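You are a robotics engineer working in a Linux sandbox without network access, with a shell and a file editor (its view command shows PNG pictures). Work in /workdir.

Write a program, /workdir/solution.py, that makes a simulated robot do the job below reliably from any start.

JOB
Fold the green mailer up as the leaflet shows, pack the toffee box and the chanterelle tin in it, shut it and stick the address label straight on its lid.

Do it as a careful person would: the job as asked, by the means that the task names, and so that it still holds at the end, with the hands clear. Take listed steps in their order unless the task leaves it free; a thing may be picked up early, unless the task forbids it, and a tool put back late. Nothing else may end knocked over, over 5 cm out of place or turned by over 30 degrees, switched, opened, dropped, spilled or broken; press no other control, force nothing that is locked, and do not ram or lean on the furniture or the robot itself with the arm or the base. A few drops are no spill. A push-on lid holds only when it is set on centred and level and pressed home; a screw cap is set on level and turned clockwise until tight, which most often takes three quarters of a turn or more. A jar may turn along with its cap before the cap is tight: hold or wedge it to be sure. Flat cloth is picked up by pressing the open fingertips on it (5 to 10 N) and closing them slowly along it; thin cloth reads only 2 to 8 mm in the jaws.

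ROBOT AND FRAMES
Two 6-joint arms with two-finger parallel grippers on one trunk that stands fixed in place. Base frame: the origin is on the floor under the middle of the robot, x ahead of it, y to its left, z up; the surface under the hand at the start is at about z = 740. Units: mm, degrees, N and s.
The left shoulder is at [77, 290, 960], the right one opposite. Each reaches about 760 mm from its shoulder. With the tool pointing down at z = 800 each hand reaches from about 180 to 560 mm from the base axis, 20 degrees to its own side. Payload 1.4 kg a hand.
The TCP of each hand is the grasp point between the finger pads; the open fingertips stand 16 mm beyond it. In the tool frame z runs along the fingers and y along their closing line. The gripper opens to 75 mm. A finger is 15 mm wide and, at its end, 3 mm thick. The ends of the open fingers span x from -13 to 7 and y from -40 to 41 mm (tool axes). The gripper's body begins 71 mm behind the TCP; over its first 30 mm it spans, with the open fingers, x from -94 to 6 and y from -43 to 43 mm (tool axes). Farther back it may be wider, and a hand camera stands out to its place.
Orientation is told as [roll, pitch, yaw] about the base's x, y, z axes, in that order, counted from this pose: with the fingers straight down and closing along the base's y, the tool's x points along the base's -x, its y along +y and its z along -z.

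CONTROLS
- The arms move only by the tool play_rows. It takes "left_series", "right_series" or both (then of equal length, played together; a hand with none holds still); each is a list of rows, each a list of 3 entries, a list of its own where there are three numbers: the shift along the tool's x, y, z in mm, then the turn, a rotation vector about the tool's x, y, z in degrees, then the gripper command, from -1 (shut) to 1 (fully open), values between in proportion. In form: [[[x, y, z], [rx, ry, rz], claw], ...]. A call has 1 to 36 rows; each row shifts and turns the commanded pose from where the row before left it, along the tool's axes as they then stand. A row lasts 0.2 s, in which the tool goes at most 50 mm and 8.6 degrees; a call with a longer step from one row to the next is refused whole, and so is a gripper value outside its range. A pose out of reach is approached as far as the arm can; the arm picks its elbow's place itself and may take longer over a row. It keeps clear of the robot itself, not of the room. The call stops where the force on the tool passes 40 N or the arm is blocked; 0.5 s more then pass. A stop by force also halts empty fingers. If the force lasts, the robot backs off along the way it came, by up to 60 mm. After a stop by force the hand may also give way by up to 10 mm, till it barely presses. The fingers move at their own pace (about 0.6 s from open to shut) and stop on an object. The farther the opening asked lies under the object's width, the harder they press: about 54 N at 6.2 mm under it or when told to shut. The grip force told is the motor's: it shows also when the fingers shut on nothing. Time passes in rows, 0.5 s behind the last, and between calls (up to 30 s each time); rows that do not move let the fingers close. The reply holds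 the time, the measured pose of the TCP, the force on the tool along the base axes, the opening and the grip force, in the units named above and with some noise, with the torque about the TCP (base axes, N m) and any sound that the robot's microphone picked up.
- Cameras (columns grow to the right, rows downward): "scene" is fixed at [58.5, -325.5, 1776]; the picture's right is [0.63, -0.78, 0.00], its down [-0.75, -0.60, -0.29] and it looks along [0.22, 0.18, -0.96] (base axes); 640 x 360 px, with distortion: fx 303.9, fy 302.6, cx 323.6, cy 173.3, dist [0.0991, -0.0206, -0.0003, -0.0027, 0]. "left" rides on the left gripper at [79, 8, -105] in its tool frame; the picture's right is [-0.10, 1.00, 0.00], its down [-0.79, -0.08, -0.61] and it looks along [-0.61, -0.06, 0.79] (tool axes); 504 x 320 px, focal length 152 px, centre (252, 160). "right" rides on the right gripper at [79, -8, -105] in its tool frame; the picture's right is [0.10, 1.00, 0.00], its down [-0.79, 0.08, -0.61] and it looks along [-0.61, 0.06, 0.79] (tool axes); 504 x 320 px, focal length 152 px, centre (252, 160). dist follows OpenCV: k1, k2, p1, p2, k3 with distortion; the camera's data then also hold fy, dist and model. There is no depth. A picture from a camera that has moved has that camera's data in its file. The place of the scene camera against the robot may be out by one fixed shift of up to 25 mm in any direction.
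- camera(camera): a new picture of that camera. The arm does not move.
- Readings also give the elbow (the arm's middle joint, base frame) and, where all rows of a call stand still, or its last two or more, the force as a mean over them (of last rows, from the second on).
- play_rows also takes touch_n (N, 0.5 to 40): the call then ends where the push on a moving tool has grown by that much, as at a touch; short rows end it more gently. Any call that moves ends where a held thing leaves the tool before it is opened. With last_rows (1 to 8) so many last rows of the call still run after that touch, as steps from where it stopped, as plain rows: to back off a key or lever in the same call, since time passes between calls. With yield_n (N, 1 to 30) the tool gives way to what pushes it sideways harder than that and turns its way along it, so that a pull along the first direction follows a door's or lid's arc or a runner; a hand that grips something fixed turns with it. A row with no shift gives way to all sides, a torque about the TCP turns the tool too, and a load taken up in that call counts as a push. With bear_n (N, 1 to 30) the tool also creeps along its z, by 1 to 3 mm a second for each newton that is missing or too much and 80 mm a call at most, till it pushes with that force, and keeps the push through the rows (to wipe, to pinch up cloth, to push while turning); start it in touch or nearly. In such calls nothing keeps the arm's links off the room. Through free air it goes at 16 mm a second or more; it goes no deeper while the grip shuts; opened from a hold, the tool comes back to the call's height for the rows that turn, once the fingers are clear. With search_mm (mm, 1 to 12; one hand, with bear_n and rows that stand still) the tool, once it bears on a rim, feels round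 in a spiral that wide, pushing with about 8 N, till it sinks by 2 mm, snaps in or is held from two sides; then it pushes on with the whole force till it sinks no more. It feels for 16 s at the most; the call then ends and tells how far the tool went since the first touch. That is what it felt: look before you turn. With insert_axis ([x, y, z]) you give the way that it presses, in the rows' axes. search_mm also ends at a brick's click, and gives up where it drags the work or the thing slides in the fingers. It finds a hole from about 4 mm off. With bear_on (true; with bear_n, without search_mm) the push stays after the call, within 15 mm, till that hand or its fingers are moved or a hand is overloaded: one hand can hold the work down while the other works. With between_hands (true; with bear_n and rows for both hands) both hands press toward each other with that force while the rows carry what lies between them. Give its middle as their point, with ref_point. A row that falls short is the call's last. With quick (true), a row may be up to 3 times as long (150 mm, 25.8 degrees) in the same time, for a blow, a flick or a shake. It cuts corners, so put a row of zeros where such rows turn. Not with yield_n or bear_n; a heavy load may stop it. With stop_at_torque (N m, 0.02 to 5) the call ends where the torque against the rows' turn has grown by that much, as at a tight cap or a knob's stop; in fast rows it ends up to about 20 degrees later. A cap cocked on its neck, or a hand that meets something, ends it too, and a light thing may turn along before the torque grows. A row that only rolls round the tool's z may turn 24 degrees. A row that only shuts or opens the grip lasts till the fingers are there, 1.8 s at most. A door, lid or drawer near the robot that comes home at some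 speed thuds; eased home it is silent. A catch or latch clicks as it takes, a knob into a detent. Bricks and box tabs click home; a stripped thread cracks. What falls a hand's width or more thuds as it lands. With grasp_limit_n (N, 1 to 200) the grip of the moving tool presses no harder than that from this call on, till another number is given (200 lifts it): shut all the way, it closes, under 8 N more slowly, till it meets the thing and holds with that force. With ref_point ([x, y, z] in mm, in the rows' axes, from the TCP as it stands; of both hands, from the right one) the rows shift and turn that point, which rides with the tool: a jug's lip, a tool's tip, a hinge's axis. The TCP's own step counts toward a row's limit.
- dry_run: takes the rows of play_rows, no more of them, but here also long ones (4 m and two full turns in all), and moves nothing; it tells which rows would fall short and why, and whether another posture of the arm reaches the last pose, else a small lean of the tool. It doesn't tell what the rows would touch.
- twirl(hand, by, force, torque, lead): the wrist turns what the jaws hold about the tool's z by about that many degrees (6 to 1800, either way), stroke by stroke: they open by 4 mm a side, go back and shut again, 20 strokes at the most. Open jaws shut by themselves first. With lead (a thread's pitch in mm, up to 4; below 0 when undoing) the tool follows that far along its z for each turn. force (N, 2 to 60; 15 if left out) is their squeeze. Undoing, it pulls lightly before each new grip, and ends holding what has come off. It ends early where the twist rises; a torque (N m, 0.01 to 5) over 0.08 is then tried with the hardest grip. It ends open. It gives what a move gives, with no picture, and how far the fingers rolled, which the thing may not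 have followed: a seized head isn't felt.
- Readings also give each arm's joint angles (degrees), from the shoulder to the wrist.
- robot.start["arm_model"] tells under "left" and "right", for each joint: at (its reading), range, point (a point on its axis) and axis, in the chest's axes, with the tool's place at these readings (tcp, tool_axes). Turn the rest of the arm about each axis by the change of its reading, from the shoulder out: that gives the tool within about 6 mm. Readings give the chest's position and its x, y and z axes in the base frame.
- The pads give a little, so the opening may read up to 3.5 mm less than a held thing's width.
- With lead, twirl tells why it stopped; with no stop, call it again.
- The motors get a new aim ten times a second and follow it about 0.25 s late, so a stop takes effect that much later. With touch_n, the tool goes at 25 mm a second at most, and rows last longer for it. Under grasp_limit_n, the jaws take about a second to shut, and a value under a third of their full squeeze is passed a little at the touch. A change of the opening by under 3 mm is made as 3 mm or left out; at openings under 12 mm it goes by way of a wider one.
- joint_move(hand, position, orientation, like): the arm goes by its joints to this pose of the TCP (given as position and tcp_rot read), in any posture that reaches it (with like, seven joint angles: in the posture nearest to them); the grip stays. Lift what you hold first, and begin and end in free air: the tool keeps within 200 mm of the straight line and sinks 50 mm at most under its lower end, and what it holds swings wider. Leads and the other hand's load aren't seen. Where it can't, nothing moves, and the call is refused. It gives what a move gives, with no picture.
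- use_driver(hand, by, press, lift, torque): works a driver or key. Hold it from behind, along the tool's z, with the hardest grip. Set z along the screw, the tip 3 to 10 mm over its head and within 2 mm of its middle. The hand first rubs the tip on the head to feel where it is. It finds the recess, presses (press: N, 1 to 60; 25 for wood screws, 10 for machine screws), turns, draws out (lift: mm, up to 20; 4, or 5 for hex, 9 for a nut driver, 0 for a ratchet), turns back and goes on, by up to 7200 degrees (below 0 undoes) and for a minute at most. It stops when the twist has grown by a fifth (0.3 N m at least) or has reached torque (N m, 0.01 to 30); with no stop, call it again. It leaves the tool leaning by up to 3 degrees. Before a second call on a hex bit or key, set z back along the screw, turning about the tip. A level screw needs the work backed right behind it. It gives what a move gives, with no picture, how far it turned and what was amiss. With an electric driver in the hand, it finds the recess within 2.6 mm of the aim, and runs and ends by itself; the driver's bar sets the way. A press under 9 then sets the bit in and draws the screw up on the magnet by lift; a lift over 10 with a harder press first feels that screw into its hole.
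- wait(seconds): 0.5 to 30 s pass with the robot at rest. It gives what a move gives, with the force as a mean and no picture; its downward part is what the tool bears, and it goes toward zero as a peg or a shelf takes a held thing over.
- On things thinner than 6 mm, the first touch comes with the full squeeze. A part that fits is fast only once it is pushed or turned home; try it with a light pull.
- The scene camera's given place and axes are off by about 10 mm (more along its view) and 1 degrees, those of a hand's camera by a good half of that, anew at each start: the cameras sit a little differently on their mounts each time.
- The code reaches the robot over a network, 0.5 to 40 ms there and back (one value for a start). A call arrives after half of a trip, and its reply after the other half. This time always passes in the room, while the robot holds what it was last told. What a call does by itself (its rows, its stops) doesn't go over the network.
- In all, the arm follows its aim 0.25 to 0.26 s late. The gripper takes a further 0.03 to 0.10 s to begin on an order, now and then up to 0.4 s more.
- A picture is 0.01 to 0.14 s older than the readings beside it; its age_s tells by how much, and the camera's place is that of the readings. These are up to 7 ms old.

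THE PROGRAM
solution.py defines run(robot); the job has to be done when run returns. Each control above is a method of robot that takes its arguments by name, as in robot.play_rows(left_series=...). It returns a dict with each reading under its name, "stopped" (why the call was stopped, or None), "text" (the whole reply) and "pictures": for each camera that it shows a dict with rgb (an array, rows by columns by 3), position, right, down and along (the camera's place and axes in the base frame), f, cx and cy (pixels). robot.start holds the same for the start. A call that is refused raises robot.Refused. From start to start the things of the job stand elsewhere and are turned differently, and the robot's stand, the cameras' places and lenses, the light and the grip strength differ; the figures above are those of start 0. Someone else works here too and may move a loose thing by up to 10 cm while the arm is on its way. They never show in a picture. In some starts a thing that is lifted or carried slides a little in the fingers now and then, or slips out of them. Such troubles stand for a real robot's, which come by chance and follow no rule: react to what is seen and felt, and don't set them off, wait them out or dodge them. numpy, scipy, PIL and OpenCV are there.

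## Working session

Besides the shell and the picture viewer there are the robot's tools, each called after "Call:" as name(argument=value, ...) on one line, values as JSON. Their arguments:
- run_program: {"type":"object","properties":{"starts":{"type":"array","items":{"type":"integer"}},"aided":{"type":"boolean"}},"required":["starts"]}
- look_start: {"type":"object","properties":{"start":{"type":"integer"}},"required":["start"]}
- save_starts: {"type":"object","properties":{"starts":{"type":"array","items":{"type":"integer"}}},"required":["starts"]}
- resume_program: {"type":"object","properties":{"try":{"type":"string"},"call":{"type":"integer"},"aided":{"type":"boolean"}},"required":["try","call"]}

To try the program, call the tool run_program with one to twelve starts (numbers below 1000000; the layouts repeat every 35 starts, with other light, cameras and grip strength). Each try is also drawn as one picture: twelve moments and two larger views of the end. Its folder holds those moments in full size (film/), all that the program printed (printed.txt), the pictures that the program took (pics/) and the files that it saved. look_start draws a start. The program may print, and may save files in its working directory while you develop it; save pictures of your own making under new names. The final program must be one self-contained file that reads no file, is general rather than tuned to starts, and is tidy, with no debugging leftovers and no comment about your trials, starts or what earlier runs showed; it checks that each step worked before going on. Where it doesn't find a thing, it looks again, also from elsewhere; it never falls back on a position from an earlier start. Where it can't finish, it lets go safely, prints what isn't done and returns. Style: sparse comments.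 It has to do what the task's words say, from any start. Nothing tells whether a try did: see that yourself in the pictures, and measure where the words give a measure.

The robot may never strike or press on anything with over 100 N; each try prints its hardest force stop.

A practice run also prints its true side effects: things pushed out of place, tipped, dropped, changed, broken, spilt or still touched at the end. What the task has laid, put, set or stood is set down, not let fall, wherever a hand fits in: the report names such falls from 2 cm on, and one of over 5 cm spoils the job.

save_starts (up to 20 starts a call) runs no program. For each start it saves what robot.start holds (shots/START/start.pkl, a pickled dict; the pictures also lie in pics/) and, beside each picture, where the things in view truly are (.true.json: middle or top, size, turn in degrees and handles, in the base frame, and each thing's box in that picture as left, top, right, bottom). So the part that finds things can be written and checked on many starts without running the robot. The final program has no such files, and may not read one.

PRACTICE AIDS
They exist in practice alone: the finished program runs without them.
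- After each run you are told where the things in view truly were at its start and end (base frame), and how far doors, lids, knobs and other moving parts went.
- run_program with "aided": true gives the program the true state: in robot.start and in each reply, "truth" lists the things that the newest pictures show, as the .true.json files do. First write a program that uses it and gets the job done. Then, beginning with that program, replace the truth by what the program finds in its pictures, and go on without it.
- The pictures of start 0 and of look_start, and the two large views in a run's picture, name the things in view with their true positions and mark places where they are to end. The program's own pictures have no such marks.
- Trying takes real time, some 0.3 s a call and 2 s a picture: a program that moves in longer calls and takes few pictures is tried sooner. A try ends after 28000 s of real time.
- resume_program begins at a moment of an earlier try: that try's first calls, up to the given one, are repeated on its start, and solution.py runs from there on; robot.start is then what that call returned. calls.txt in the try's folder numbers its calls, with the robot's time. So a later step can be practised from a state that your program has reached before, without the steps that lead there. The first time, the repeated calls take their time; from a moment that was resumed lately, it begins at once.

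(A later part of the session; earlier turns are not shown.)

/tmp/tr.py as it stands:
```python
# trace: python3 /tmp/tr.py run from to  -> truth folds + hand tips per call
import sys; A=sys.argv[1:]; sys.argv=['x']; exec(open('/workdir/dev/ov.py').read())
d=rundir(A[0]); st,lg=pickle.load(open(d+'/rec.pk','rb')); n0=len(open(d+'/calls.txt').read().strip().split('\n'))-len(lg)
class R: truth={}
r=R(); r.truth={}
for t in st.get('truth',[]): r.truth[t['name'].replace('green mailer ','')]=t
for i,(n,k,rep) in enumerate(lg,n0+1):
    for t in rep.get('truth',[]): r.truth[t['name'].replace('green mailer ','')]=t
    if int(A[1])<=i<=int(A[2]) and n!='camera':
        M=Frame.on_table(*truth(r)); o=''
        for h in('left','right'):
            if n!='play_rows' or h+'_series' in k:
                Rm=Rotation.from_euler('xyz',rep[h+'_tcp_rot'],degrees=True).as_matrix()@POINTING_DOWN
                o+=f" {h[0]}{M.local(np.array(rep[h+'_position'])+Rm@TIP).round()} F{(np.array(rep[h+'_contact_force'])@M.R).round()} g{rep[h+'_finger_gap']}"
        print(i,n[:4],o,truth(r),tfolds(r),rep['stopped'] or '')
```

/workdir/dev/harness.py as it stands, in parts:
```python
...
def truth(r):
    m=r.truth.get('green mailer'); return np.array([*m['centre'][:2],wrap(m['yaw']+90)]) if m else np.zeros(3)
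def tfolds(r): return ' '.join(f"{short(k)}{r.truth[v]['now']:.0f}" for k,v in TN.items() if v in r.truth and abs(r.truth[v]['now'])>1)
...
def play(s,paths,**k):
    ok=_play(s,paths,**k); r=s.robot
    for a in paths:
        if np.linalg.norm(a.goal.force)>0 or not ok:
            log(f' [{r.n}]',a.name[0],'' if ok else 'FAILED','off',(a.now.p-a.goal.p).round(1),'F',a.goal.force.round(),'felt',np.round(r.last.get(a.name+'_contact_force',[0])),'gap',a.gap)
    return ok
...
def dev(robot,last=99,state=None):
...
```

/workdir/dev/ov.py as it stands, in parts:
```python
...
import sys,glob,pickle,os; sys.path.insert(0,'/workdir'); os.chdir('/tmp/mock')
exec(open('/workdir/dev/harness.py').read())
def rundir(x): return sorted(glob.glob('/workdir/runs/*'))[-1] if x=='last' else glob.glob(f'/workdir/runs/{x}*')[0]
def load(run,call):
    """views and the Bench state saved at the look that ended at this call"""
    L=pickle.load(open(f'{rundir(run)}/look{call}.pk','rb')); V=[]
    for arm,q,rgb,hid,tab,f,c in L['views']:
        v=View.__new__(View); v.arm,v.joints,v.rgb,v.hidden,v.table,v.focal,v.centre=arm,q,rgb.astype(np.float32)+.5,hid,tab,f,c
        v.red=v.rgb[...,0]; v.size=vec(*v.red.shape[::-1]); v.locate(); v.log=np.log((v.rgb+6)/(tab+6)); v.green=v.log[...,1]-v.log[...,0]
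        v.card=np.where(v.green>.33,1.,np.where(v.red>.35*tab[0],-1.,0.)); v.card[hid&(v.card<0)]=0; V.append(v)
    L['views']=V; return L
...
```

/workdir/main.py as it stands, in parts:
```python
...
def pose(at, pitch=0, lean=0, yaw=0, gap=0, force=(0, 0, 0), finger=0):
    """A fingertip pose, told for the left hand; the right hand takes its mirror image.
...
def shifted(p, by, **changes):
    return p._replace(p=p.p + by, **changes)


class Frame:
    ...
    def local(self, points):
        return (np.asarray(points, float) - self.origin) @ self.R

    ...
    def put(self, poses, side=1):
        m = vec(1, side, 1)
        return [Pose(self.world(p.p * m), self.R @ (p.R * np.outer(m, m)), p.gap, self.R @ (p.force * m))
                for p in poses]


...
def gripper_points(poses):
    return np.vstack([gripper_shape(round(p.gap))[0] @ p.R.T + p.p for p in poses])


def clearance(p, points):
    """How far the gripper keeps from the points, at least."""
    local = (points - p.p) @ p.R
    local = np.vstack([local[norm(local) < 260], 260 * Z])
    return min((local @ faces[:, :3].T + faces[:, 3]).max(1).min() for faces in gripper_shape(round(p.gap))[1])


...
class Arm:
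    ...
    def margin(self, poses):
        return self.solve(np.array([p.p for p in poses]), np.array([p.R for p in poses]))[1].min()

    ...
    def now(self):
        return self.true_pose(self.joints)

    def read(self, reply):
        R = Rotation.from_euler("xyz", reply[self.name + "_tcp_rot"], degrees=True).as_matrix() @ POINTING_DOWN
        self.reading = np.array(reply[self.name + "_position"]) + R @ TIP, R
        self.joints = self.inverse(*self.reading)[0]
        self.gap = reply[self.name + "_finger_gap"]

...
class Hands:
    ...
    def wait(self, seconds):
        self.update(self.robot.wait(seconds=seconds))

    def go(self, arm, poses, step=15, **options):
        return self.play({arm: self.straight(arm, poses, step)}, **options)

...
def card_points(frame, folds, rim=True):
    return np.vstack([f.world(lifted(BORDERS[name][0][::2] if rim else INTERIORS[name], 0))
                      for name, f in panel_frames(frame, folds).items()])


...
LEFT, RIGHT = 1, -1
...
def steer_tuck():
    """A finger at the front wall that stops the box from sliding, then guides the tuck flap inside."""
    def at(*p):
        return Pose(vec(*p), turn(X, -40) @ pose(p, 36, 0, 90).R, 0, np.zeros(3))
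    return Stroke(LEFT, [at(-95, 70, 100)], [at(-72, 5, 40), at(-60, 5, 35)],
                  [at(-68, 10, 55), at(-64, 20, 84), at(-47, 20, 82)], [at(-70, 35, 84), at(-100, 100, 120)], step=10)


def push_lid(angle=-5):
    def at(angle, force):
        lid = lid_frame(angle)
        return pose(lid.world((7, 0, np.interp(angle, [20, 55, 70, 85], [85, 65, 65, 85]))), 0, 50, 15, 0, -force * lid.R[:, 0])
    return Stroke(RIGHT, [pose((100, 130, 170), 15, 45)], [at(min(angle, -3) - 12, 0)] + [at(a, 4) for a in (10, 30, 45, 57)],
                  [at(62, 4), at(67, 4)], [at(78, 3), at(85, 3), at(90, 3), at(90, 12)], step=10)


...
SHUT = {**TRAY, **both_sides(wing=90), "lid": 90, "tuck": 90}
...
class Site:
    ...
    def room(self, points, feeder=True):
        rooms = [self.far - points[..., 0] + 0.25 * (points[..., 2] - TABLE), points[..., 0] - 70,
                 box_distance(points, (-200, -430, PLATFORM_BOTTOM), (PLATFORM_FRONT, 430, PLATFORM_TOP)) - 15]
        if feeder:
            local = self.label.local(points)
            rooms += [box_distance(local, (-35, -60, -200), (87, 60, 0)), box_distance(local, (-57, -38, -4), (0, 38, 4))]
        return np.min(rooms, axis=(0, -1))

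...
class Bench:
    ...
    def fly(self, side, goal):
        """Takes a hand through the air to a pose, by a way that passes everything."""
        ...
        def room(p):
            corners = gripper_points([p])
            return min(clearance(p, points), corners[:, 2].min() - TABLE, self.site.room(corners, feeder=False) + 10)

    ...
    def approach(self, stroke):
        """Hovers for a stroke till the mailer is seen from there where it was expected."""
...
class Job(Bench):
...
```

```bash
cd /workdir && python3 /tmp/tr.py last 150 200 | sed 's/rfe79 rbe83//; s/li-42//' | cut -c1-200
```

```text
150 play  l[ 38.  91. 106.] F[-3.  1.  0.] g44.8 [399. -77.  -9.] fr91 ba80  lfe78 lbe81  
152 play  l[20. 91. 36.] F[-3.  3.  2.] g1.9 [399. -76.  -9.] fr91 ba92  lfe78 lbe90  
153 wait  l[20. 91. 36.] F[-1.  2.  2.] g1.9 r[-57. -45.  31.] F[-1. -1.  4.] g2.1 [399. -76.  -9.] fr91 ba92  lfe78 lbe90  
154 play  l[26. 92. 99.] F[-2. -0. -1.] g29.9 [399. -76.  -9.] fr91 ba90  lfe78 lbe81  
155 play  l[  4. 243.  43.] F[-2. -1.  2.] g0.0 [399. -76.  -9.] fr91 ba90  lfe78 lbe81  
157 play  r[-58. -47.  38.] F[ 3.  2. -3.] g2.1 [407. -75. -10.] fr90 ba88  lfe78 lbe81  ro5 
158 play  l[-10. 210.   1.] F[ 3.  3. -2.] g0.0 [406. -79. -10.] fr90 ba88  lfe78 lbe81 lo2  ro5 
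159 play  r[-58. -45.  30.] F[ 1. -7. 10.] g2.1 [403. -82. -11.] fr90 ba87  lfe78 lbe81 lo6 lr3 li2  
160 play  l[-9. 85. 67.] F[ 4. -2.  0.] g73.6 [406. -80.  -9.] fr89 ba84  lfe90 lbe90 lo90 lr75 li12  
161 play  l[-10.  86.  57.] F[-3.  3.  4.] g73.6 [406. -80.  -9.] fr89 ba84  lfe90 lbe90 lo90 lr88 li13  
162 play  l[-7. 92. 15.] F[-1.  1. 18.] g8.5 [406. -81.  -9.] fr89 ba84  lfe90 lbe90 lo90 lr78 li103  
163 wait  l[-7. 92. 15.] F[-4.  1. 19.] g8.5 r[-60. -44.  31.] F[-0. -2.  7.] g2.1 [406. -81.  -9.] fr89 ba84  lfe90 lbe90 lo90 lr78 li103  
164 play  r[-60. -43.  31.] F[-1. -1.  6.] g2.1 [406. -81.  -9.] fr89 ba84  lfe90 lbe90 lo90 lr78 li103  
165 play  l[-18.  93.  83.] F[ 0.  0. -2.] g39.5 [406. -81.  -9.] fr89 ba84  lfe90 lbe90 lo90 lr78 li102  
166 play  l[-20.  91.  93.] F[-2.  2. -1.] g0.0 [406. -80.  -9.] fr89 ba88  lfe90 lbe90 lo90 lr88 li91  
167 play  r[-69. -93. 111.] F[ 0.  0. -1.] g36.1 [406. -80.  -9.] fr89 ba88  lfe90 lbe90 lo90 lr88 li91  
168 play  l[-21.  90.  87.] F[ 4. -2. -0.] g45.5 [406. -80.  -9.] fr89 ba88  lfe90 lbe90 lo90 lr88 li91  
171 play  l[-3. 90. 27.] F[-3.  3.  5.] g8.7 [407. -84.  -9.] fr89 ba88  lfe90 lbe90 lo90 lr88 li92  
172 play  l[-3. 90. 28.] F[0. 2. 4.] g8.7 [394. -94.   1.] fr89 ba88  lfe90 lbe90 lo90 lr88 li92  
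173 play  r[  -7. -245.   49.] F[ 3. -2. -2.] g0.0 [394. -94.   2.] fr89 ba88  lfe90 lbe90 lo90 lr88 li92  
175 play  l[-2. 93. 29.] F[ 2. -2. -1.] g8.7 [395. -90.   1.] fr89 ba88  lfe90 lbe90 lo90 lr88 li93  
176 play  r[  -0. -218.    7.] F[ 4. -4. -3.] g0.0 [395. -87.   2.] fr89 ba88  lfe90 lbe90 lo90 lr88 li93  
177 play  l[-3. 90. 28.] F[1. 2. 5.] g8.9 [395. -87.   2.] fr89 ba88  lfe90 lbe90 lo90 lr89 li92  ro4 rr2 ri1 
178 play  r[ -2. -87.  79.] F[-3. -2.  3.] g73.7 [395. -88.   2.] fr88 ba88  lfe90 lbe90 lo90 lr88 li92 rfe90 rbe90 ro90 rr58 ri13 
179 play  r[ -3. -84.  61.] F[1. 1. 2.] g73.7 [395. -88.   2.] fr88 ba88  lfe90 lbe90 lo90 lr88 li92 rfe90 rbe90 ro90 rr86 ri12 
180 play  r[ -1. -88.  18.] F[-6.  0. 24.] g8.5 [395. -92.   2.] fr88 ba88  lfe90 lbe90 lo90 lr88 li93 rfe90 rbe90 ro90 rr78 ri102 
181 wait  l[-3. 90. 28.] F[-0.  1.  5.] g8.7 r[ -0. -88.  18.] F[-6. -1. 23.] g8.5 [395. -92.   2.] fr88 ba88  lfe90 lbe90 lo90 lr88 li93 rfe90 rbe90 ro90 rr78 ri102 
182 play  l[-3. 90. 28.] F[-1.  3.  5.] g8.7 [395. -92.   2.] fr88 ba88  lfe90 lbe90 lo90 lr88 li93 rfe90 rbe90 ro90 rr78 ri102 
183 play  r[-12. -87.  88.] F[ 1. -1. -1.] g39.5 [395. -92.   2.] fr88 ba88  lfe90 lbe90 lo90 lr88 li93 rfe90 rbe90 ro90 rr78 ri101 
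184 play  r[-11. -88.  99.] F[ 3.  1. -0.] g0.0 [394. -92.   2.] fr88 ba88  lfe90 lbe90 lo90 lr88 li93 rfe90 rbe90 ro90 rr82 ri97 
185 play  r[ -80. -301.  174.] F[-3.  3. -2.] g74.8 [394. -92.   2.] fr88 ba88 li-41 lfe90 lbe90 lo90 lr88 li93 rfe90 rbe90 ro90 rr82 ri97 
186 play  l[-1. 92. 27.] F[-3.  0.  4.] g8.7 [390. -82. -13.] fr89 ba88 li-41 lfe90 lbe90 lo90 lr87 li93 rfe90 rbe90 ro90 rr82 ri97 
187 play  l[-9. 99. 95.] F[ 1.  0. -2.] g44.7 [390. -83. -13.] fr89 ba89 li-41 tu8 lfe90 lbe90 lo90 lr86 li93 rfe90 rbe90 ro90 rr82 ri97 
188 play  l[135. 335.  94.] F[-9.  0. -2.] g74.7 [390. -83. -13.] fr89 ba89 li-41 tu8 lfe90 lbe90 lo90 lr86 li93 rfe90 rbe90 ro90 rr82 ri97 
190 play  l[132. 335.   6.] F[-6.  0.  3.] g74.7 [390. -83. -13.] fr89 ba89 li-41 tu8 lfe90 lbe90 lo90 lr86 li93 rfe90 rbe90 ro90 rr82 ri97 
191 play  l[133. 335.   6.] F[ 1. -0. -1.] g44.7 [390. -83. -13.] fr89 ba89 li-41 tu8 lfe90 lbe90 lo90 lr86 li93 rfe90 rbe90 ro90 rr82 ri97 
192 wait  l[133. 334.   6.] F[-0.  0. -0.] g44.7 r[   7. -320.  175.] F[-1. -0. -1.] g74.8 [390. -83. -13.] fr89 ba89 li-41 tu8 lfe90 lbe90 lo90 lr86 li93 rfe90 rbe90 ro90 rr82 ri97 
193 play  l[131. 335. 105.] F[-1. -1. -2.] g44.7 [390. -83. -13.] fr89 ba89 li-41 tu8 lfe90 lbe90 lo90 lr86 li93 rfe90 rbe90 ro90 rr82 ri97 
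194 play  l[ -3. 228. 108.] F[-0.  0.  0.] g44.7 [390. -83. -13.] fr89 ba89 li-41 tu8 lfe90 lbe90 lo90 lr86 li93 rfe90 rbe90 ro90 rr82 ri97 
197 play  l[-1.  2. 11.] F[-5.  3.  3.] g44.7 [390. -83. -13.] fr89 ba89 li-41 tu8 lfe90 lbe90 lo90 lr86 li93 rfe90 rbe90 ro90 rr82 ri97 
198 play  l[-1.  1. 12.] F[ 0.  0. -1.] g54.7 [390. -83. -13.] fr89 ba89 li-41 tu8 lfe90 lbe90 lo90 lr86 li93 rfe90 rbe90 ro90 rr82 ri97 
199 play  l[ 2.  2. 96.] F[-6.  3. -1.] g54.7 [390. -83. -13.] fr89 ba89 li-41 tu8 lfe90 lbe90 lo90 lr86 li93 rfe90 rbe90 ro90 rr82 ri97 
200 play  l[-24. 401.  95.] F[-0. -1.  1.] g74.7 [390. -83. -13.] fr89 ba89 li-41 tu8 lfe90 lbe90 lo90 lr86 li93 rfe90 rbe90 ro90 rr82 ri97 
```

```bash
cd /workdir; python3 /tmp/tr.py last 212 260 | sed 's/lfe90 lbe90//; s/rfe90 rbe90//; s/lo90 lr8. li9.//; s/ro90 rr8. ri9.//' | cut -c1-200; cat dev/s6.py | tail -22 | cut -c1-240; tail -12 runs/059*/printed.txt | cut -c1-200
```

```text
212 play  l[-116.  190.  167.] F[ 4. -1.  0.] g75.0 [390. -83. -13.] fr89 ba89 li-41 tu8     
215 play  r[ 104. -155.  104.] F[-8.  2.  1.] g69.8 [390. -83. -13.] fr89 ba89 li-41 tu8     
218 play  r[ 47. -68. 103.] F[ 1.  2. -2.] g2.1 [387. -85. -15.] fr89 ba90 li13 tu8     
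219 play  l[-158.  312.  169.] F[ 4. -0.  2.] g75.0 [388. -85. -15.] fr89 ba90 li13 tu8     
220 play  r[ 46. -66. 104.] F[-4. -1.  5.] g2.1 [393. -40.  -6.] fr89 ba90 li14 tu8     
221 play  l[ 64.  42. 254.] F[-7.  6. -4.] g60.0 [393. -40.  -6.] fr89 ba90 li14 tu8     
223 play  l[ 30.  28. 142.] F[-5.  4. 11.] g8.1 [401. -42.  -5.] fr89 ba90 li20 tu166     
224 wait  l[ 29.  28. 141.] F[-2.  2. 11.] g7.7 r[ 43. -67. 103.] F[-1. -1.  0.] g2.4 [402. -42.  -6.] fr89 ba90 li21 tu166    rw-1  
225 play  l[ 19.  64. 230.] F[-6.  4. -2.] g59.7 [400. -40.  -7.] fr89 ba90 li15 tu99    rw-1  
226 play  l[ 95. 170. 145.] F[-3. -1.  1.] g49.7 [400. -40.  -7.] fr89 ba90 li15 tu99    rw-1  
228 play  l[48. 68. 96.] F[-6.  7.  9.] g3.6 [401. -43.  -6.] fr89 ba90 li15 tu99  lw172    
229 wait  l[48. 68. 96.] F[-5.  6. 10.] g3.6 r[ 43. -67. 103.] F[ 2. -2.  4.] g2.1 [401. -43.  -6.] fr89 ba90 li15 tu99  lw172    
230 play  r[  28. -166.  145.] F[-2.  2. -0.] g40.1 [404. -46.  -4.] fr89 ba90 li15 tu99  lw172   rw-1  
231 play  r[  93. -166.  154.] F[-4.  1.  0.] g50.0 [404. -46.  -4.] fr90 ba90 li15 tu99  lw172   rw-1  
233 play  r[ 42. -67. 106.] F[-6. -4. 10.] g4.2 [408. -46.  -4.] fr90 ba90 li16 tu99  lw172   rw172  
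234 wait  l[47. 68. 96.] F[-1.  3.  7.] g3.4 r[ 42. -66. 106.] F[-4. -3. 11.] g4.2 [408. -46.  -4.] fr90 ba90 li16 tu99  lw172   rw172  
235 play  r[  37. -155.  137.] F[ 1.  2. -3.] g50.2 [408. -46.  -4.] fr90 ba90 li16 tu99  lw172   rw100  
236 play  l[50. 71. 97.] F[ 3. -2.  3.] g3.3 [395. -44.  -1.] fr90 ba91 li15 tu99  lw172   rw100  
237 play  l[ 42. 161. 129.] F[ 2. -0. -2.] g50.3 [396. -44.  -1.] fr90 ba91 li5 tu99  lw104   rw100  
238 play  l[-81. 223. 168.] F[ 1.  0. -1.] g75.0 [396. -44.  -1.] fr90 ba91 li5 tu99  lw104   rw100  
241 play  l[-97.  72.  96.] F[ 2. -1.  1.] g0.0 [396. -44.  -1.] fr90 ba91 li5 tu99  lw104   rw100  
244 play  r[ 100. -132.  176.] F[-5. -0. -1.] g0.0 [396. -44.  -1.] fr90 ba91 li5 tu99  lw104   rw100  
245 play  l[-58.   9.  33.] F[-2.  1. -0.] g0.0 [396. -44.  -1.] fr90 ba91 li5 tu99  lw104   rw100  
246 play  r[  7.  -3. 109.] F[ 2. -1.  1.] g0.0 [394. -44.  -1.] fr90 ba91 li52 tu99  lw103   rw100  
247 play  l[-45.  22.  78.] F[-3.  1.  2.] g0.0 [394. -43.  -1.] fr90 ba91 li52 tu112  lw103   rw100  
248 play  r[  1.  -4. 100.] F[1. 0. 4.] g0.0 [394. -43.  -1.] fr90 ba91 li61 tu111  lw103   rw100  
249 play  l[-95. 101. 118.] F[ 1. -3. -1.] g0.0 [393. -43.  -1.] fr90 ba91 li61 tu105  lw103   rw100  
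250 play  r[-22.  -8.  64.] F[ 1. -0.  7.] g0.0 [391. -44.  -1.] fr89 ba91 li92 tu98  lw103   rw100  
251 wait  l[-93. 102. 118.] F[ 0. -2. -1.] g0.0 r[-22.  -8.  64.] F[ 1. -0.  7.] g0.0 [391. -44.  -1.] fr89 ba91 li92 tu98  lw103   rw100  
252 play  r[-23.  -1. 135.] F[-0.  1. -1.] g0.0 [391. -44.  -1.] fr89 ba91 li64 tu104  lw103   rw100  
253 play  r[ -59. -208.  172.] F[-2. -0. -2.] g74.6 [391. -44.  -1.] fr89 ba91 li64 tu104  lw103   rw100  
    fold(d,h,L,S,range(-15,136,15),5,SIDE)
    mv(d,h,PM(d,h,L,(-6,60,43),SIDE,g=gp(24)),PM(d,h,L,(-1.5,57,43),SIDE),step=6); d.wait(3); tm(d,h,L,'flat')
def flaps(d):
    M=MF(d); l=-25; h='right'; H='left'
    mv(d,H,PM(d,H,M,(-60,150,200),(20,10,45),g=gp(40)))
    grab(d,h,M,l); M=MF(d); swing(d,h,M,l,15); M=MF(d); L=LF(M,15); mv(d,h,PM(d,h,L,(0,68,42),SIDE,(0,0,-8))); d.mark('held')
    tuck(d,H,L); wing(d,H,L); mv(d,H,PM(d,H,L,(-1.5,57,43),SIDE,(0,0,-8)))
    mv(d,h,PM(d,h,L,(0,68,42),SIDE,g=gp(40))); mv(d,h,PM(d,h,L,(0,165,80),SIDE,g=gp(40)),step=15); tm(d,H,L)
    wing(d,h,L); unwing(d,h,L); unwing(d,H,L); d.pic('scene','flaps'); d.mark('flaps')
def shut(d):
    M=MF(d); H='left'; h='right'
    G=lambda v,u,z,pitch=0,N=0:W(d,H,M.P(v,u,z),M.R@rot([1,0,0],-40)@ori(H,36,0,90),M.R@V(N,0,0))
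    A=lambda l,N:(lambda L:W(d,h,L.P(7,0,np.interp(l,[20,55,70,85],[85,65,65,85])),M.R@ori(h,0,50,15),L.R@V(-N,0,0)))(LF(M,l))
    d.play({H:d.jpath(H,*G(-95,70,100)),h:d.jpath(h,*PM(d,h,M,(95,130,170),(15,45,0)))}); mv(d,H,G(-72,5,40),G(-60,5,35),step=15); tm(d,H,M,'stop')
    mv(d,h,A(-15,0),step=20)
    for l in(10,30,45,57): mv(d,h,A(l,4),step=10); tm(d,h,M,l)
    mv(d,H,G(-68,10,55),G(-64,20,84),step=10); tm(d,H,M,'up'); mv(d,H,G(-47,20,82),step=10); tm(d,H,M,'in')
    for l in(62,67): mv(d,h,A(l,4),step=10); tm(d,h,M,l)
    print(between(d.meas(H),d.meas(h),0,0)); d.pic('scene','in')
    mv(d,H,G(-70,35,84,28),G(-100,100,120),step=10); tm(d,h,M,'out')
    for l in(78,85,90): mv(d,h,A(l,3),step=10); tm(d,h,M,l)
    mv(d,h,A(90,12),step=5); d.wait(3); tm(d,h,M); mv(d,h,up(d,h,100),step=10); mv(d,H,PM(d,H,M,(-85,140,120),(15,45,90))); d.wait(10); d.pic('scene','shut'); tm(d,h,M); d.mark('shut')
[200] up l tip [-62.  19.  82.] F [ 1. -3. -2.] gap 0.0 M[408, -30, 741] -84 t? llw=103 l=59 rlw=100 tf=97
[201] in l tip [-48.  20.  78.] F [-2.  3.  2.] gap 0.0 M[408, -30, 741] -84 t? llw=103 l=59 rlw=100 tf=107
[202] 62 r tip [ 0.  4. 97.] F [7. 1. 1.] gap 0.0 M[408, -30, 741] -84 t? llw=103 l=64 rlw=100 tf=106
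[203] 67 r tip [-2.  4. 93.] F [0. 1. 5.] gap 0.0 M[408, -30, 741] -84 t? llw=103 l=67 rlw=100 tf=106
45
[205] out r tip [-2.  4. 92.] F [ 4. -0.  1.] gap 0.0 M[408, -30, 741] -83 t0 llw=103 l=69 rlw=100 tf=104
[206] 78 r tip [-16.   3.  83.] F [ 6. -0. -0.] gap 0.0 M[408, -30, 741] -83 t0 llw=103 l=80 rlw=100 tf=98
[207] 85 r tip [-28.   3.  73.] F [3. 1. 2.] gap 0.0 M[407, -30, 741] -84 t0 llw=103 l=87 rlw=100 tf=98
[208] 90 r tip [-28.   3.  66.] F [ 4.  1. -0.] gap 0.0 M[407, -30, 741] -84 t0 llw=103 l=92 rlw=100 tf=98
[210]  r tip [-28.   5.  63.] F [2. 0. 7.] gap 0.0 M[407, -30, 741] -84 t0 llw=103 l=92 rlw=100 tf=98
[214]  r tip [-29.   6. 163.] F [ 0.  0. -1.] gap 0.0 M[407, -30, 741] -84 t? llw=103 l=90 rlw=100 tf=98
MARK shut 214
```

View /workdir/runs/075_start10/film.png

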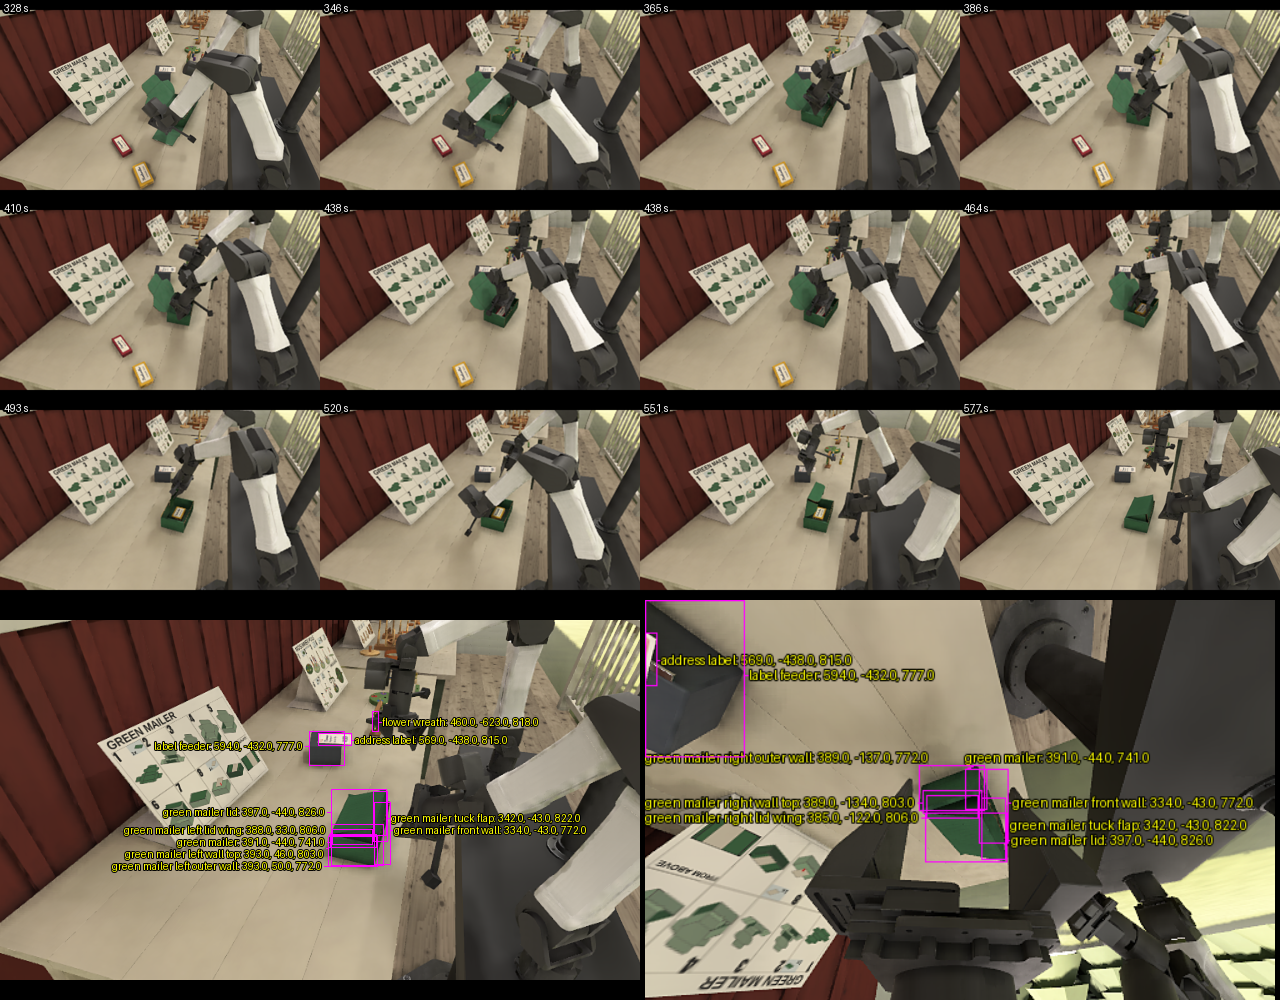

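```bash
cd /workdir && sed -n '190,215p' runs/059*/calls.txt | tr '\n' ';'; echo; sed -n '244,255p' runs/075*/calls.txt| tr '\n' ';'; echo; head -20 runs/059*/printed.txt | cut -c1-200; grep -n "def ang" -A8 dev/lib.py | cut -c1-220; ls runs/059* ; for r in 056 057 058; do echo $r; tail -4 runs/$r*/printed.txt | cut -c1-200; done
```

```text
190 385.7 s play_rows;191 386.1 s camera;192 386.1 s camera;193 389.5 s play_rows;194 391.6 s play_rows;195 393.5 s play_rows;196 395.0 s play_rows;197 396.2 s play_rows;198 397.3 s play_rows;199 398.2 s play_rows;200 400.1 s play_rows;201 401.0 s play_rows;202 401.9 s play_rows;203 402.6 s play_rows;204 402.6 s camera;205 405.5 s play_rows;206 406.4 s play_rows;207 407.4 s play_rows;208 408.1 s play_rows;209 409.4 s play_rows;210 412.9 s wait;211 415.9 s play_rows;212 417.3 s play_rows;213 427.8 s wait;214 427.8 s camera;
244 550.6 s play_rows;245 553.7 s play_rows;246 559.9 s play_rows;247 562.2 s play_rows;248 563.1 s play_rows;249 566.0 s play_rows;250 568.1 s play_rows;251 571.7 s wait;252 574.0 s play_rows;253 576.5 s play_rows;254 576.5 s camera;255 576.6 s camera;
[194] stop l tip [-57.   5.  32.] F [-1.  2.  2.] gap 0.0 M[409, -30, 741] -83 t? llw=104 l=4 rlw=100 tf=97
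[196] 10 r tip [ 37.   3. 147.] F [ 7. -0.  1.] gap 0.0 M[408, -30, 742] -83 t? llw=103 l=16 rlw=100 tf=97
[197] 30 r tip [ 16.   3. 132.] F [ 7. -0.  0.] gap 0.0 M[408, -30, 742] -83 t? llw=103 l=34 rlw=100 tf=97
[198] 45 r tip [  7.   4. 115.] F [1. 0. 2.] gap 0.0 M[408, -30, 741] -84 t? llw=103 l=48 rlw=100 tf=97
[199] 57 r tip [  3.   4. 102.] F [4. 0. 3.] gap 0.0 M[408, -30, 741] -84 t? llw=103 l=59 rlw=100 tf=97
[200] up l tip [-62.  19.  82.] F [ 1. -3. -2.] gap 0.0 M[408, -30, 741] -84 t? llw=103 l=59 rlw=100 tf=97
[201] in l tip [-48.  20.  78.] F [-2.  3.  2.] gap 0.0 M[408, -30, 741] -84 t? llw=103 l=59 rlw=100 tf=107
[202] 62 r tip [ 0.  4. 97.] F [7. 1. 1.] gap 0.0 M[408, -30, 741] -84 t? llw=103 l=64 rlw=100 tf=106
[203] 67 r tip [-2.  4. 93.] F [0. 1. 5.] gap 0.0 M[408, -30, 741] -84 t? llw=103 l=67 rlw=100 tf=106
45
[205] out r tip [-2.  4. 92.] F [ 4. -0.  1.] gap 0.0 M[408, -30, 741] -83 t0 llw=103 l=69 rlw=100 tf=104
[206] 78 r tip [-16.   3.  83.] F [ 6. -0. -0.] gap 0.0 M[408, -30, 741] -83 t0 llw=103 l=80 rlw=100 tf=98
[207] 85 r tip [-28.   3.  73.] F [3. 1. 2.] gap 0.0 M[407, -30, 741] -84 t0 llw=103 l=87 rlw=100 tf=98
[208] 90 r tip [-28.   3.  66.] F [ 4.  1. -0.] gap 0.0 M[407, -30, 741] -84 t0 llw=103 l=92 rlw=100 tf=98
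[210]  r tip [-28.   5.  63.] F [2. 0. 7.] gap 0.0 M[407, -30, 741] -84 t0 llw=103 l=92 rlw=100 tf=98
[214]  r tip [-29.   6. 163.] F [ 0.  0. -1.] gap 0.0 M[407, -30, 741] -84 t? llw=103 l=90 rlw=100 tf=98
MARK shut 214
83:    def angles(s,t=None): print('   ',s.ang(t))
84:    def ang(s,t=None):
85-        t=t or {t['name'].replace('green mailer ',''):t for t in s.last.get('truth',[])}
86-        m=t.get('green mailer',{})
87-        ab=lambda k:''.join(w[0] for w in k.split())
88-        if not m and 'axis' in t.get('back wall',{}): b=t['back wall']; m=dict(centre=V(*b['pivot'])+np.cross(b['axis'],[0,0,56.5]),yaw=np.degrees(np.arctan2(*b['axis'][1::-1])),tilt='?')
89-        return (f"M{[int(v) for v in m['centre']]} {m['yaw']:.0f} t{m['tilt']} " if m else '')+' '.join(f"{ab(k)}={v['now']:.0f}" for k,v in sorted(t.items()) if 'now' in v and abs(v['now'])>0.5 and ab(k) in getattr(s
90-def tcp(R,pt,at): return np.array(at,float)-R@np.array(pt,float)
91-class Frame:
92-    def __init__(s,c,yaw): s.c=V(c[0],c[1],740); s.R=rot([0,0,1],yaw+90)
calls.txt
film
film.png
in_scene.pkl
log.pk
marks.pk
pics
printed.txt
shut_scene.pkl
solution.py
056
                                               ~~~~^^^
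  File "<string>", line 64, in shut
  File "<string>", line 104, in MF
IndexError: list index out of range
057
                                               ~~~~^^^
  File "<string>", line 67, in shut
  File "<string>", line 57, in play
RuntimeError: short
058
[207] 90 r tip [-25.   9.  65.] F [2. 1. 2.] gap 0.0 M[332, -23, 741] -104 t0 bw=91 fw=90 liw=92 llw=103 lwt=87 l=14 rbe=-70 riw=95 rlw=99 row=90 rwt=84 tf=99
[209]  r tip [-28.  20.  53.] F [ 1. -1.  0.] gap 0.0 M[331, -22, 741] -104 t0 bw=91 fw=90 liw=92 llw=103 lwt=87 l=12 rbe=-70 riw=95 rlw=99 row=90 rwt=84 tf=99
[213]  r tip [-29.  21. 152.] F [ 0.  1. -1.] gap 0.0 M[330, -22, 741] -104 t0 bw=91 fw=90 liw=92 llw=103 low=90 lwt=87 l=12 rbe=-70 riw=95 rlw=99 row=90 rwt=84 tf=99
MARK shut 213
```

```bash
cd /workdir && python3 - <<'E'
import pickle
L=pickle.load(open('runs/059_start10/log.pk','rb')); print(type(L),len(L))
for e in L[-9:]:
    r=[x for x in (e if isinstance(e,(list,tuple)) else [e]) if isinstance(x,dict) and 'text' in x][0]
    print({t['name'].replace('green mailer ',''):t['now'] for t in r.get('truth',[]) if 'now' in t}, [l for l in r['text'].split('\n') if 'heard' in l])
st,lg=pickle.load(open('runs/075_start10/rec.pk','rb'))
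for n,k,r in lg[-10:]:
    print({t['name'].replace('green mailer ',''):t['now'] for t in r.get('truth',[]) if 'now' in t}, [l for l in r['text'].split('\n') if 'heard' in l])
print([t for t in lg[-1][2]['truth'] if 'lid' in t['name'] or 'tuck' in t['name']])
E
```

```text
<class 'list'> 18Traceback (most recent call last):
  File "<stdin>", line 4, in <module>
IndexError: list index out of range
```

```bash
cd /workdir && python3 - <<'E'
import pickle
L=pickle.load(open('runs/059_start10/log.pk','rb')); e=L[-1]; print(type(e), e.keys() if isinstance(e,dict) else [type(x) for x in e])
ab=lambda k:''.join(w[0] for w in k.replace('green mailer ','').split())
for e in L[-7:]:
    r=e if isinstance(e,dict) else [x for x in e if isinstance(x,dict) and 'truth' in x][0]
    print({ab(t['name']):t['now'] for t in r.get('truth',[]) if 'now' in t}, [l for l in r.get('text','').split('\n') if 'heard' in l])
st,lg=pickle.load(open('runs/075_start10/rec.pk','rb'))
for n,k,r in lg[-7:]:
    print({ab(t['name']):t['now'] for t in r.get('truth',[]) if 'now' in t}, [l for l in r['text'].split('\n') if 'heard' in l])
print([t for t in lg[-1][2]['truth'] if 'lid' in t['name'] or 'tuck' in t['name']])
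E
```

```text
<class 'dict'> dict_keys(['stopped', 'clock', 'left_position', 'left_tcp_rot', 'left_contact_force', 'left_torque', 'left_finger_gap', 'left_grasp_force', 'left_joint angles', 'left_elbow', 'right_position', 'right_tcp_rot', 'right_contact_force', 'right_torque', 'right_finger_gap', 'right_grasp_force', 'right_joint angles', 'right_elbow', "left joints allow a turn about the tool's z of", 'chest position', 'chest axes', 'stops so far', 'cmd'])
{} []
{} []
{} []
{} []
{} []
{} []
{} []
{'l': 60.8, 'tf': 105.0, 'rlw': 99.6, 'rwt': 83.7, 'bw': 91.3, 'fw': 89.6, 'llw': 103.3, 'riw': 95.6, 'row': 89.6, 'rbe': 89.5, 'lwt': 86.0, 'liw': 93.3} []
{'l': 91.5, 'tf': 98.1, 'fw': 89.3, 'rlw': 99.6, 'rwt': 83.7, 'riw': 95.6, 'row': 89.6, 'bw': 91.3, 'rbe': 89.5, 'llw': 103.3, 'lwt': 86.0, 'liw': 93.3} []
{'l': 91.5, 'tf': 98.1, 'fw': 89.3, 'rlw': 99.6, 'rwt': 83.7, 'riw': 95.6, 'row': 89.6, 'bw': 91.3, 'rbe': 89.5, 'llw': 103.3, 'lwt': 86.0, 'liw': 93.3} []
{'l': 63.9, 'tf': 104.5, 'rlw': 99.6, 'rwt': 83.7, 'fw': 89.3, 'llw': 103.3, 'lfe': 89.5, 'lwt': 86.0, 'riw': 95.6, 'bw': 91.2, 'row': 89.6, 'rbe': 89.5} []
{'llw': 103.3, 'lfe': 89.5, 'lwt': 86.0, 'tf': 104.5, 'low': 89.6, 'liw': 93.3, 'fw': 89.3, 'l': 63.9, 'rwt': 83.7, 'rlw': 99.6, 'row': 89.6, 'riw': 95.6} []
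{'llw': 103.3, 'lfe': 89.5, 'lwt': 86.0, 'tf': 104.5, 'low': 89.6, 'liw': 93.3, 'fw': 89.3, 'l': 63.9, 'rwt': 83.7, 'rlw': 99.6, 'row': 89.6, 'rbe': 89.5} []
{'llw': 103.3, 'lfe': 89.5, 'lwt': 86.0, 'tf': 104.5, 'low': 89.6, 'liw': 93.3, 'fw': 89.3, 'l': 63.9, 'rwt': 83.7, 'rlw': 99.6, 'row': 89.6, 'rbe': 89.5} []
[{'name': 'green mailer left lid wing', 'centre': [388.0, 33.0, 806.0], 'handles': [[369.0, 29.0, 792.0]], 'moves': 'turns', 'axis': [-0.91, 0.02, 0.42], 'pivot': [400.0, 38.0, 825.0], 'now': 103.3, 'shut_open': [90.0, 0.0]}, {'name': 'green mailer tuck flap', 'centre': [342.0, -43.0, 822.0], 'handles': [[339.0, -43.0, 803.0]], 'moves': 'turns', 'axis': [-0.02, -1.0, 0.0], 'pivot': [347.0, -43.0, 849.0], 'now': 104.5, 'shut_open': [90.0, 0.0]}, {'name': 'green mailer lid', 'centre': [397.0, -44.0, 826.0], 'moves': 'turns', 'axis': [-0.02, -1.0, 0.0], 'pivot': [446.0, -45.0, 802.0], 'now': 63.9, 'shut_open': [90.0, 0.0]}, {'name': 'green mailer right lid wing', 'centre': [385.0, -122.0, 806.0], 'handles': [[366.0, -118.0, 791.0]], 'moves': 'turns', 'axis': [0.91, -0.02, -0.42], 'pivot': [396.0, -126.0, 825.0], 'now': 99.6, 'shut_open': [90.0, 0.0]}]
```

```bash
cd /workdir && cat > solution.py <<'E'
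exec(open('/workdir/dev/harness.py').read())
main.ATTEMPTS=1
def shut(self):
    steer, push = steer_tuck(), push_lid(self.lid_angle); r=self.hands.robot
    self.approach(steer)
    self.fly(RIGHT, self.mailer.put(push.hover)[0])
    self.play(steer, steer.hover, steer.enter)
    self.play(push, push.hover, push.enter)
    self.play(steer, steer.work)
    self.play(push, push.work)
    self.play(steer, steer.leave)
    for secs,F in ((10,12),(30,12),(3,30),(30,25)):
        self.play(push, push.leave[:-1]+[push.leave[-1]._replace(force=-F*Z)])
        self.hands.wait(secs); print(secs,F,tfolds(r),r.truth['lid']['now'],r.truth['tuck flap']['now'])
        self.hands.go(self.arms[RIGHT],self.mailer.put([shifted(push.leave[-1], 10 * Z, force=0 * Z)]),2); print(r.truth['lid']['now'])
        self.play(push, [shifted(push.leave[-1], 60 * Z, force=0 * Z)]); self.hands.wait(5)
        print('->',r.truth['lid']['now'])
        if r.truth['lid']['now']>85: break
Job.shut=shut
def run(robot): dev(robot,last=11,state=(75,10))
E
```

```text
(no output)
```

Call:
resume_program(try="075_start10", call=240, aided=true)

```text
start 10: the program ran to its end; ended at 635 s after 19 calls; force stops 0; side effects: none; picture: runs/076_start10/film.png
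truly, at the start (base frame, mm): green mailer middle [448.0, 16.0, 741.0], turned -179.0 degrees; toffee box middle [595.0, 214.0, 749.0], turned -37.0 degrees; green mailer inside top [448.0, 12.0, 743.0], turned -179.0 degrees; chanterelle tin middle [458.0, 313.0, 749.0], turned -46.0 degrees; address label middle [569.0, -438.0, 815.0], turned -77.0 degrees; green mailer right back ear middle [334.0, -70.0, 741.0], turned to 0.0 degrees (shut 90.0, open 0.0); green mailer right lid wing middle [345.0, -158.0, 741.0], turned to 0.0 degrees (shut 90.0, open 0.0); green mailer right outer wall middle [324.0, 15.0, 741.0], turned to -0.0 degrees (shut 90.0, open 0.0); green mailer right wall top middle [290.0, 15.0, 741.0], turned to -0.0 degrees (shut 90.0, open 0.0); green mailer right inner wall middle [256.0, 14.0, 741.0], turned to -0.0 degrees (shut 90.0, open 0.0); green mailer back wall middle [448.0, -71.0, 741.0], turned to -0.0 degrees (shut 90.0, open 0.0); green mailer lid middle [449.0, -156.0, 741.0], turned to -0.0 degrees (shut 90.0, open 0.0); green mailer right front ear middle [332.0, 101.0, 741.0], turned to -0.0 degrees (shut 90.0, open 0.0); green mailer tuck flap middle [450.0, -238.0, 741.0], turned to -0.0 degrees (shut 90.0, open 0.0); green mailer front wall middle [447.0, 103.0, 741.0], turned to 0.0 degrees (shut 90.0, open 0.0); green mailer left lid wing middle [554.0, -156.0, 741.0], turned to 0.0 degrees (shut 90.0, open 0.0)
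truly, at the end (base frame, mm): green mailer middle [394.0, -41.0, 741.0], turned -92.0 degrees; chanterelle tin middle [393.0, -43.0, 770.0], turned -93.0 degrees; address label middle [569.0, -438.0, 815.0], turned -77.0 degrees; green mailer lid middle [394.0, -41.0, 800.0], turned to 91.2 degrees (shut 90.0, open 0.0); green mailer right wall top middle [391.0, -131.0, 803.0], turned to 83.6 degrees (shut 90.0, open 0.0); green mailer tuck flap middle [345.0, -40.0, 771.0], turned to 98.8 degrees (shut 90.0, open 0.0); green mailer front wall middle [337.0, -39.0, 772.0], turned to 89.5 degrees (shut 90.0, open 0.0); green mailer right lid wing middle [392.0, -120.0, 778.0], turned to 99.5 degrees (shut 90.0, open 0.0); green mailer left wall top middle [397.0, 49.0, 803.0], turned to 86.0 degrees (shut 90.0, open 0.0); green mailer right inner wall middle [391.0, -128.0, 773.0], turned to 95.6 degrees (shut 90.0, open 0.0); green mailer back wall middle [450.0, -43.0, 772.0], turned to 91.2 degrees (shut 90.0, open 0.0); green mailer right front ear middle [359.0, -130.0, 771.0], turned to 89.5 degrees (shut 90.0, open 0.0); green mailer right outer wall middle [391.0, -135.0, 772.0], turned to 89.6 degrees (shut 90.0, open 0.0); green mailer left lid wing middle [397.0, 35.0, 778.0], turned to 103.2 degrees (shut 90.0, open 0.0); green mailer left inner wall middle [397.0, 45.0, 773.0], turned to 93.3 degrees (shut 90.0, open 0.0); green mailer left outer wall middle [397.0, 52.0, 772.0], turned to 89.6 degrees (shut 90.0, open 0.0)
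truly, parts that move: green mailer right back ear turns from 90 (shut) to 0 (open) degrees: 0 at the start, 0 to 90 on the way, 89.5 at the end; green mailer right lid wing turns from 90 (shut) to 0 (open) degrees: 0 at the start, -1.6 to 172 on the way, 99.5 at the end; green mailer right outer wall turns from 90 (shut) to 0 (open) degrees: -0 at the start, -0 to 90.4 on the way, 89.6 at the end; green mailer right wall top turns from 90 (shut) to 0 (open) degrees: -0 at the start, -0 to 83.6 on the way, 83.6 at the end; green mailer right inner wall turns from 90 (shut) to 0 (open) degrees: -0 at the start, -0 to 102.3 on the way, 95.6 at the end; green mailer back wall turns from 90 (shut) to 0 (open) degrees: -0 at the start, -0 to 92.4 on the way, 91.2 at the end; green mailer lid turns from 90 (shut) to 0 (open) degrees: -0 at the start, -41.9 to 91.5 on the way, 91.2 at the end; green mailer right front ear turns from 90 (shut) to 0 (open) degrees: -0 at the start, -0 to 90 on the way, 89.5 at the end
10 12 fr89 ba91 li92 tu99 lfe90 lbe90 lw103 lo90 lr86 li93 rfe90 rbe90 rw100 ro90 rr84 ri96 91.5 98.8
79.2
-> 66.2
30 12 fr90 ba91 li92 tu99 lfe90 lbe90 lw103 lo90 lr86 li93 rfe90 rbe90 rw100 ro90 rr84 ri96 91.5 98.8
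91.2
-> 91.2
11 ok @259 169s fr90 ba91 li91 tu99 lfe90 lbe90 lw103 lo90 lr86 li93 rfe90 rbe90 rw100 ro90 rr84 ri96
```

```bash
cd /workdir && cat > /tmp/shut0.py <<'E'
exec(open('/workdir/dev/harness.py').read())
main.ATTEMPTS=1
def pre(self):
    steer, push = steer_tuck(), push_lid(self.lid_angle); r=self.hands.robot
    self.approach(steer)
    self.fly(RIGHT, self.mailer.put(push.hover)[0])
    self.play(steer, steer.hover, steer.enter)
    self.play(push, push.hover, push.enter)
    self.play(steer, steer.work)
    self.play(push, push.work)
    self.play(steer, steer.leave)
    return steer,push,r
def S(r,t=''): print(t,r.n,[r.truth[k]['now'] for k in('front wall','back wall','lid','tuck flap')],truth(r),flush=True)
def run(robot): dev(robot,last=11,state=(75,10))
E
cp /tmp/shut0.py solution.py; cat >> solution.py <<'E'
def shut(self):
    steer,push,r=pre(self); L=self.arms[LEFT]
    def G(x,z,F=0): return pose((x,30,z),50,25,90,0,(F,0,0))
    for F in (6,10):
        self.play(push, push.leave); S(r,'down')
        self.hands.go(L,self.mailer.put([G(-95,75),G(-72,52)]),15); self.hands.go(L,self.mailer.put([G(-58,52,F)]),6); self.hands.wait(2); S(r,'squeeze')
        print(self.mailer.local(L.now.p),clearance(L.now,gripper_points([self.arms[RIGHT].now])))
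        self.hands.go(L,self.mailer.put([G(-72,52),G(-95,75)]),10); S(r,'off')
        self.play(push, [shifted(push.leave[-1], 60 * Z, force=0 * Z)]); self.hands.wait(5); S(r,'->')
        if r.truth['lid']['now']>85: break
    self.hands.wait(30); S(r)
Job.shut=shut
E
cat > /tmp/m1.py <<'E'
import sys,pickle; sys.path.insert(0,'/workdir')
from main import *
job,n,tr=pickle.load(open('/workdir/runs/075_start10/step10.pk','rb')); M=job.mailer; a=job.arms[LEFT]
R=M.put(push_lid().leave[-1:])
for pit in(30,40,50):
  for lean in (25,40):
   for yaw in (0,90):
    for y in (30,50):
      P=M.put([pose((x,y,z),pit,lean,yaw) for x,z in((-58,50),(-95,75))]); print(pit,lean,yaw,y,round(a.margin(P)),round(clearance(P[0],gripper_points(R))),round(clearance(P[0],card_points(M,SHUT))),round(job.site.room(gripper_points(P))))
E
python3 /tmp/m1.py
```

```text
30 25 0 30 42 30 -2 -11
30 25 0 50 38 49 -2 -11
30 25 90 30 45 19 2 35
30 25 90 50 41 30 2 36
30 40 0 30 33 31 -3 -13
30 40 0 50 30 46 -2 -13
30 40 90 30 33 29 1 37
30 40 90 50 29 48 1 37
40 25 0 30 37 30 -1 -26
40 25 0 50 33 48 -3 -26
40 25 90 30 42 19 4 19
40 25 90 50 37 31 4 20
40 40 0 30 27 31 -2 -28
40 40 0 50 24 45 -1 -27
40 40 90 30 30 30 3 24
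40 40 90 50 26 49 3 24
50 25 0 30 33 30 -1 -42
50 25 0 50 28 47 -1 -42
50 25 90 30 40 13 5 4
50 25 90 50 36 24 5 4
50 40 0 30 24 30 -1 -43
50 40 0 50 20 44 0 -42
50 40 90 30 29 31 5 8
50 40 90 50 25 50 5 8
```

```bash
cd /workdir && sed -i 's/pose((x,30,z),50,25,90,0/pose((x,45,z),36,40,90,0/' solution.py
```

```text
(no output)
```

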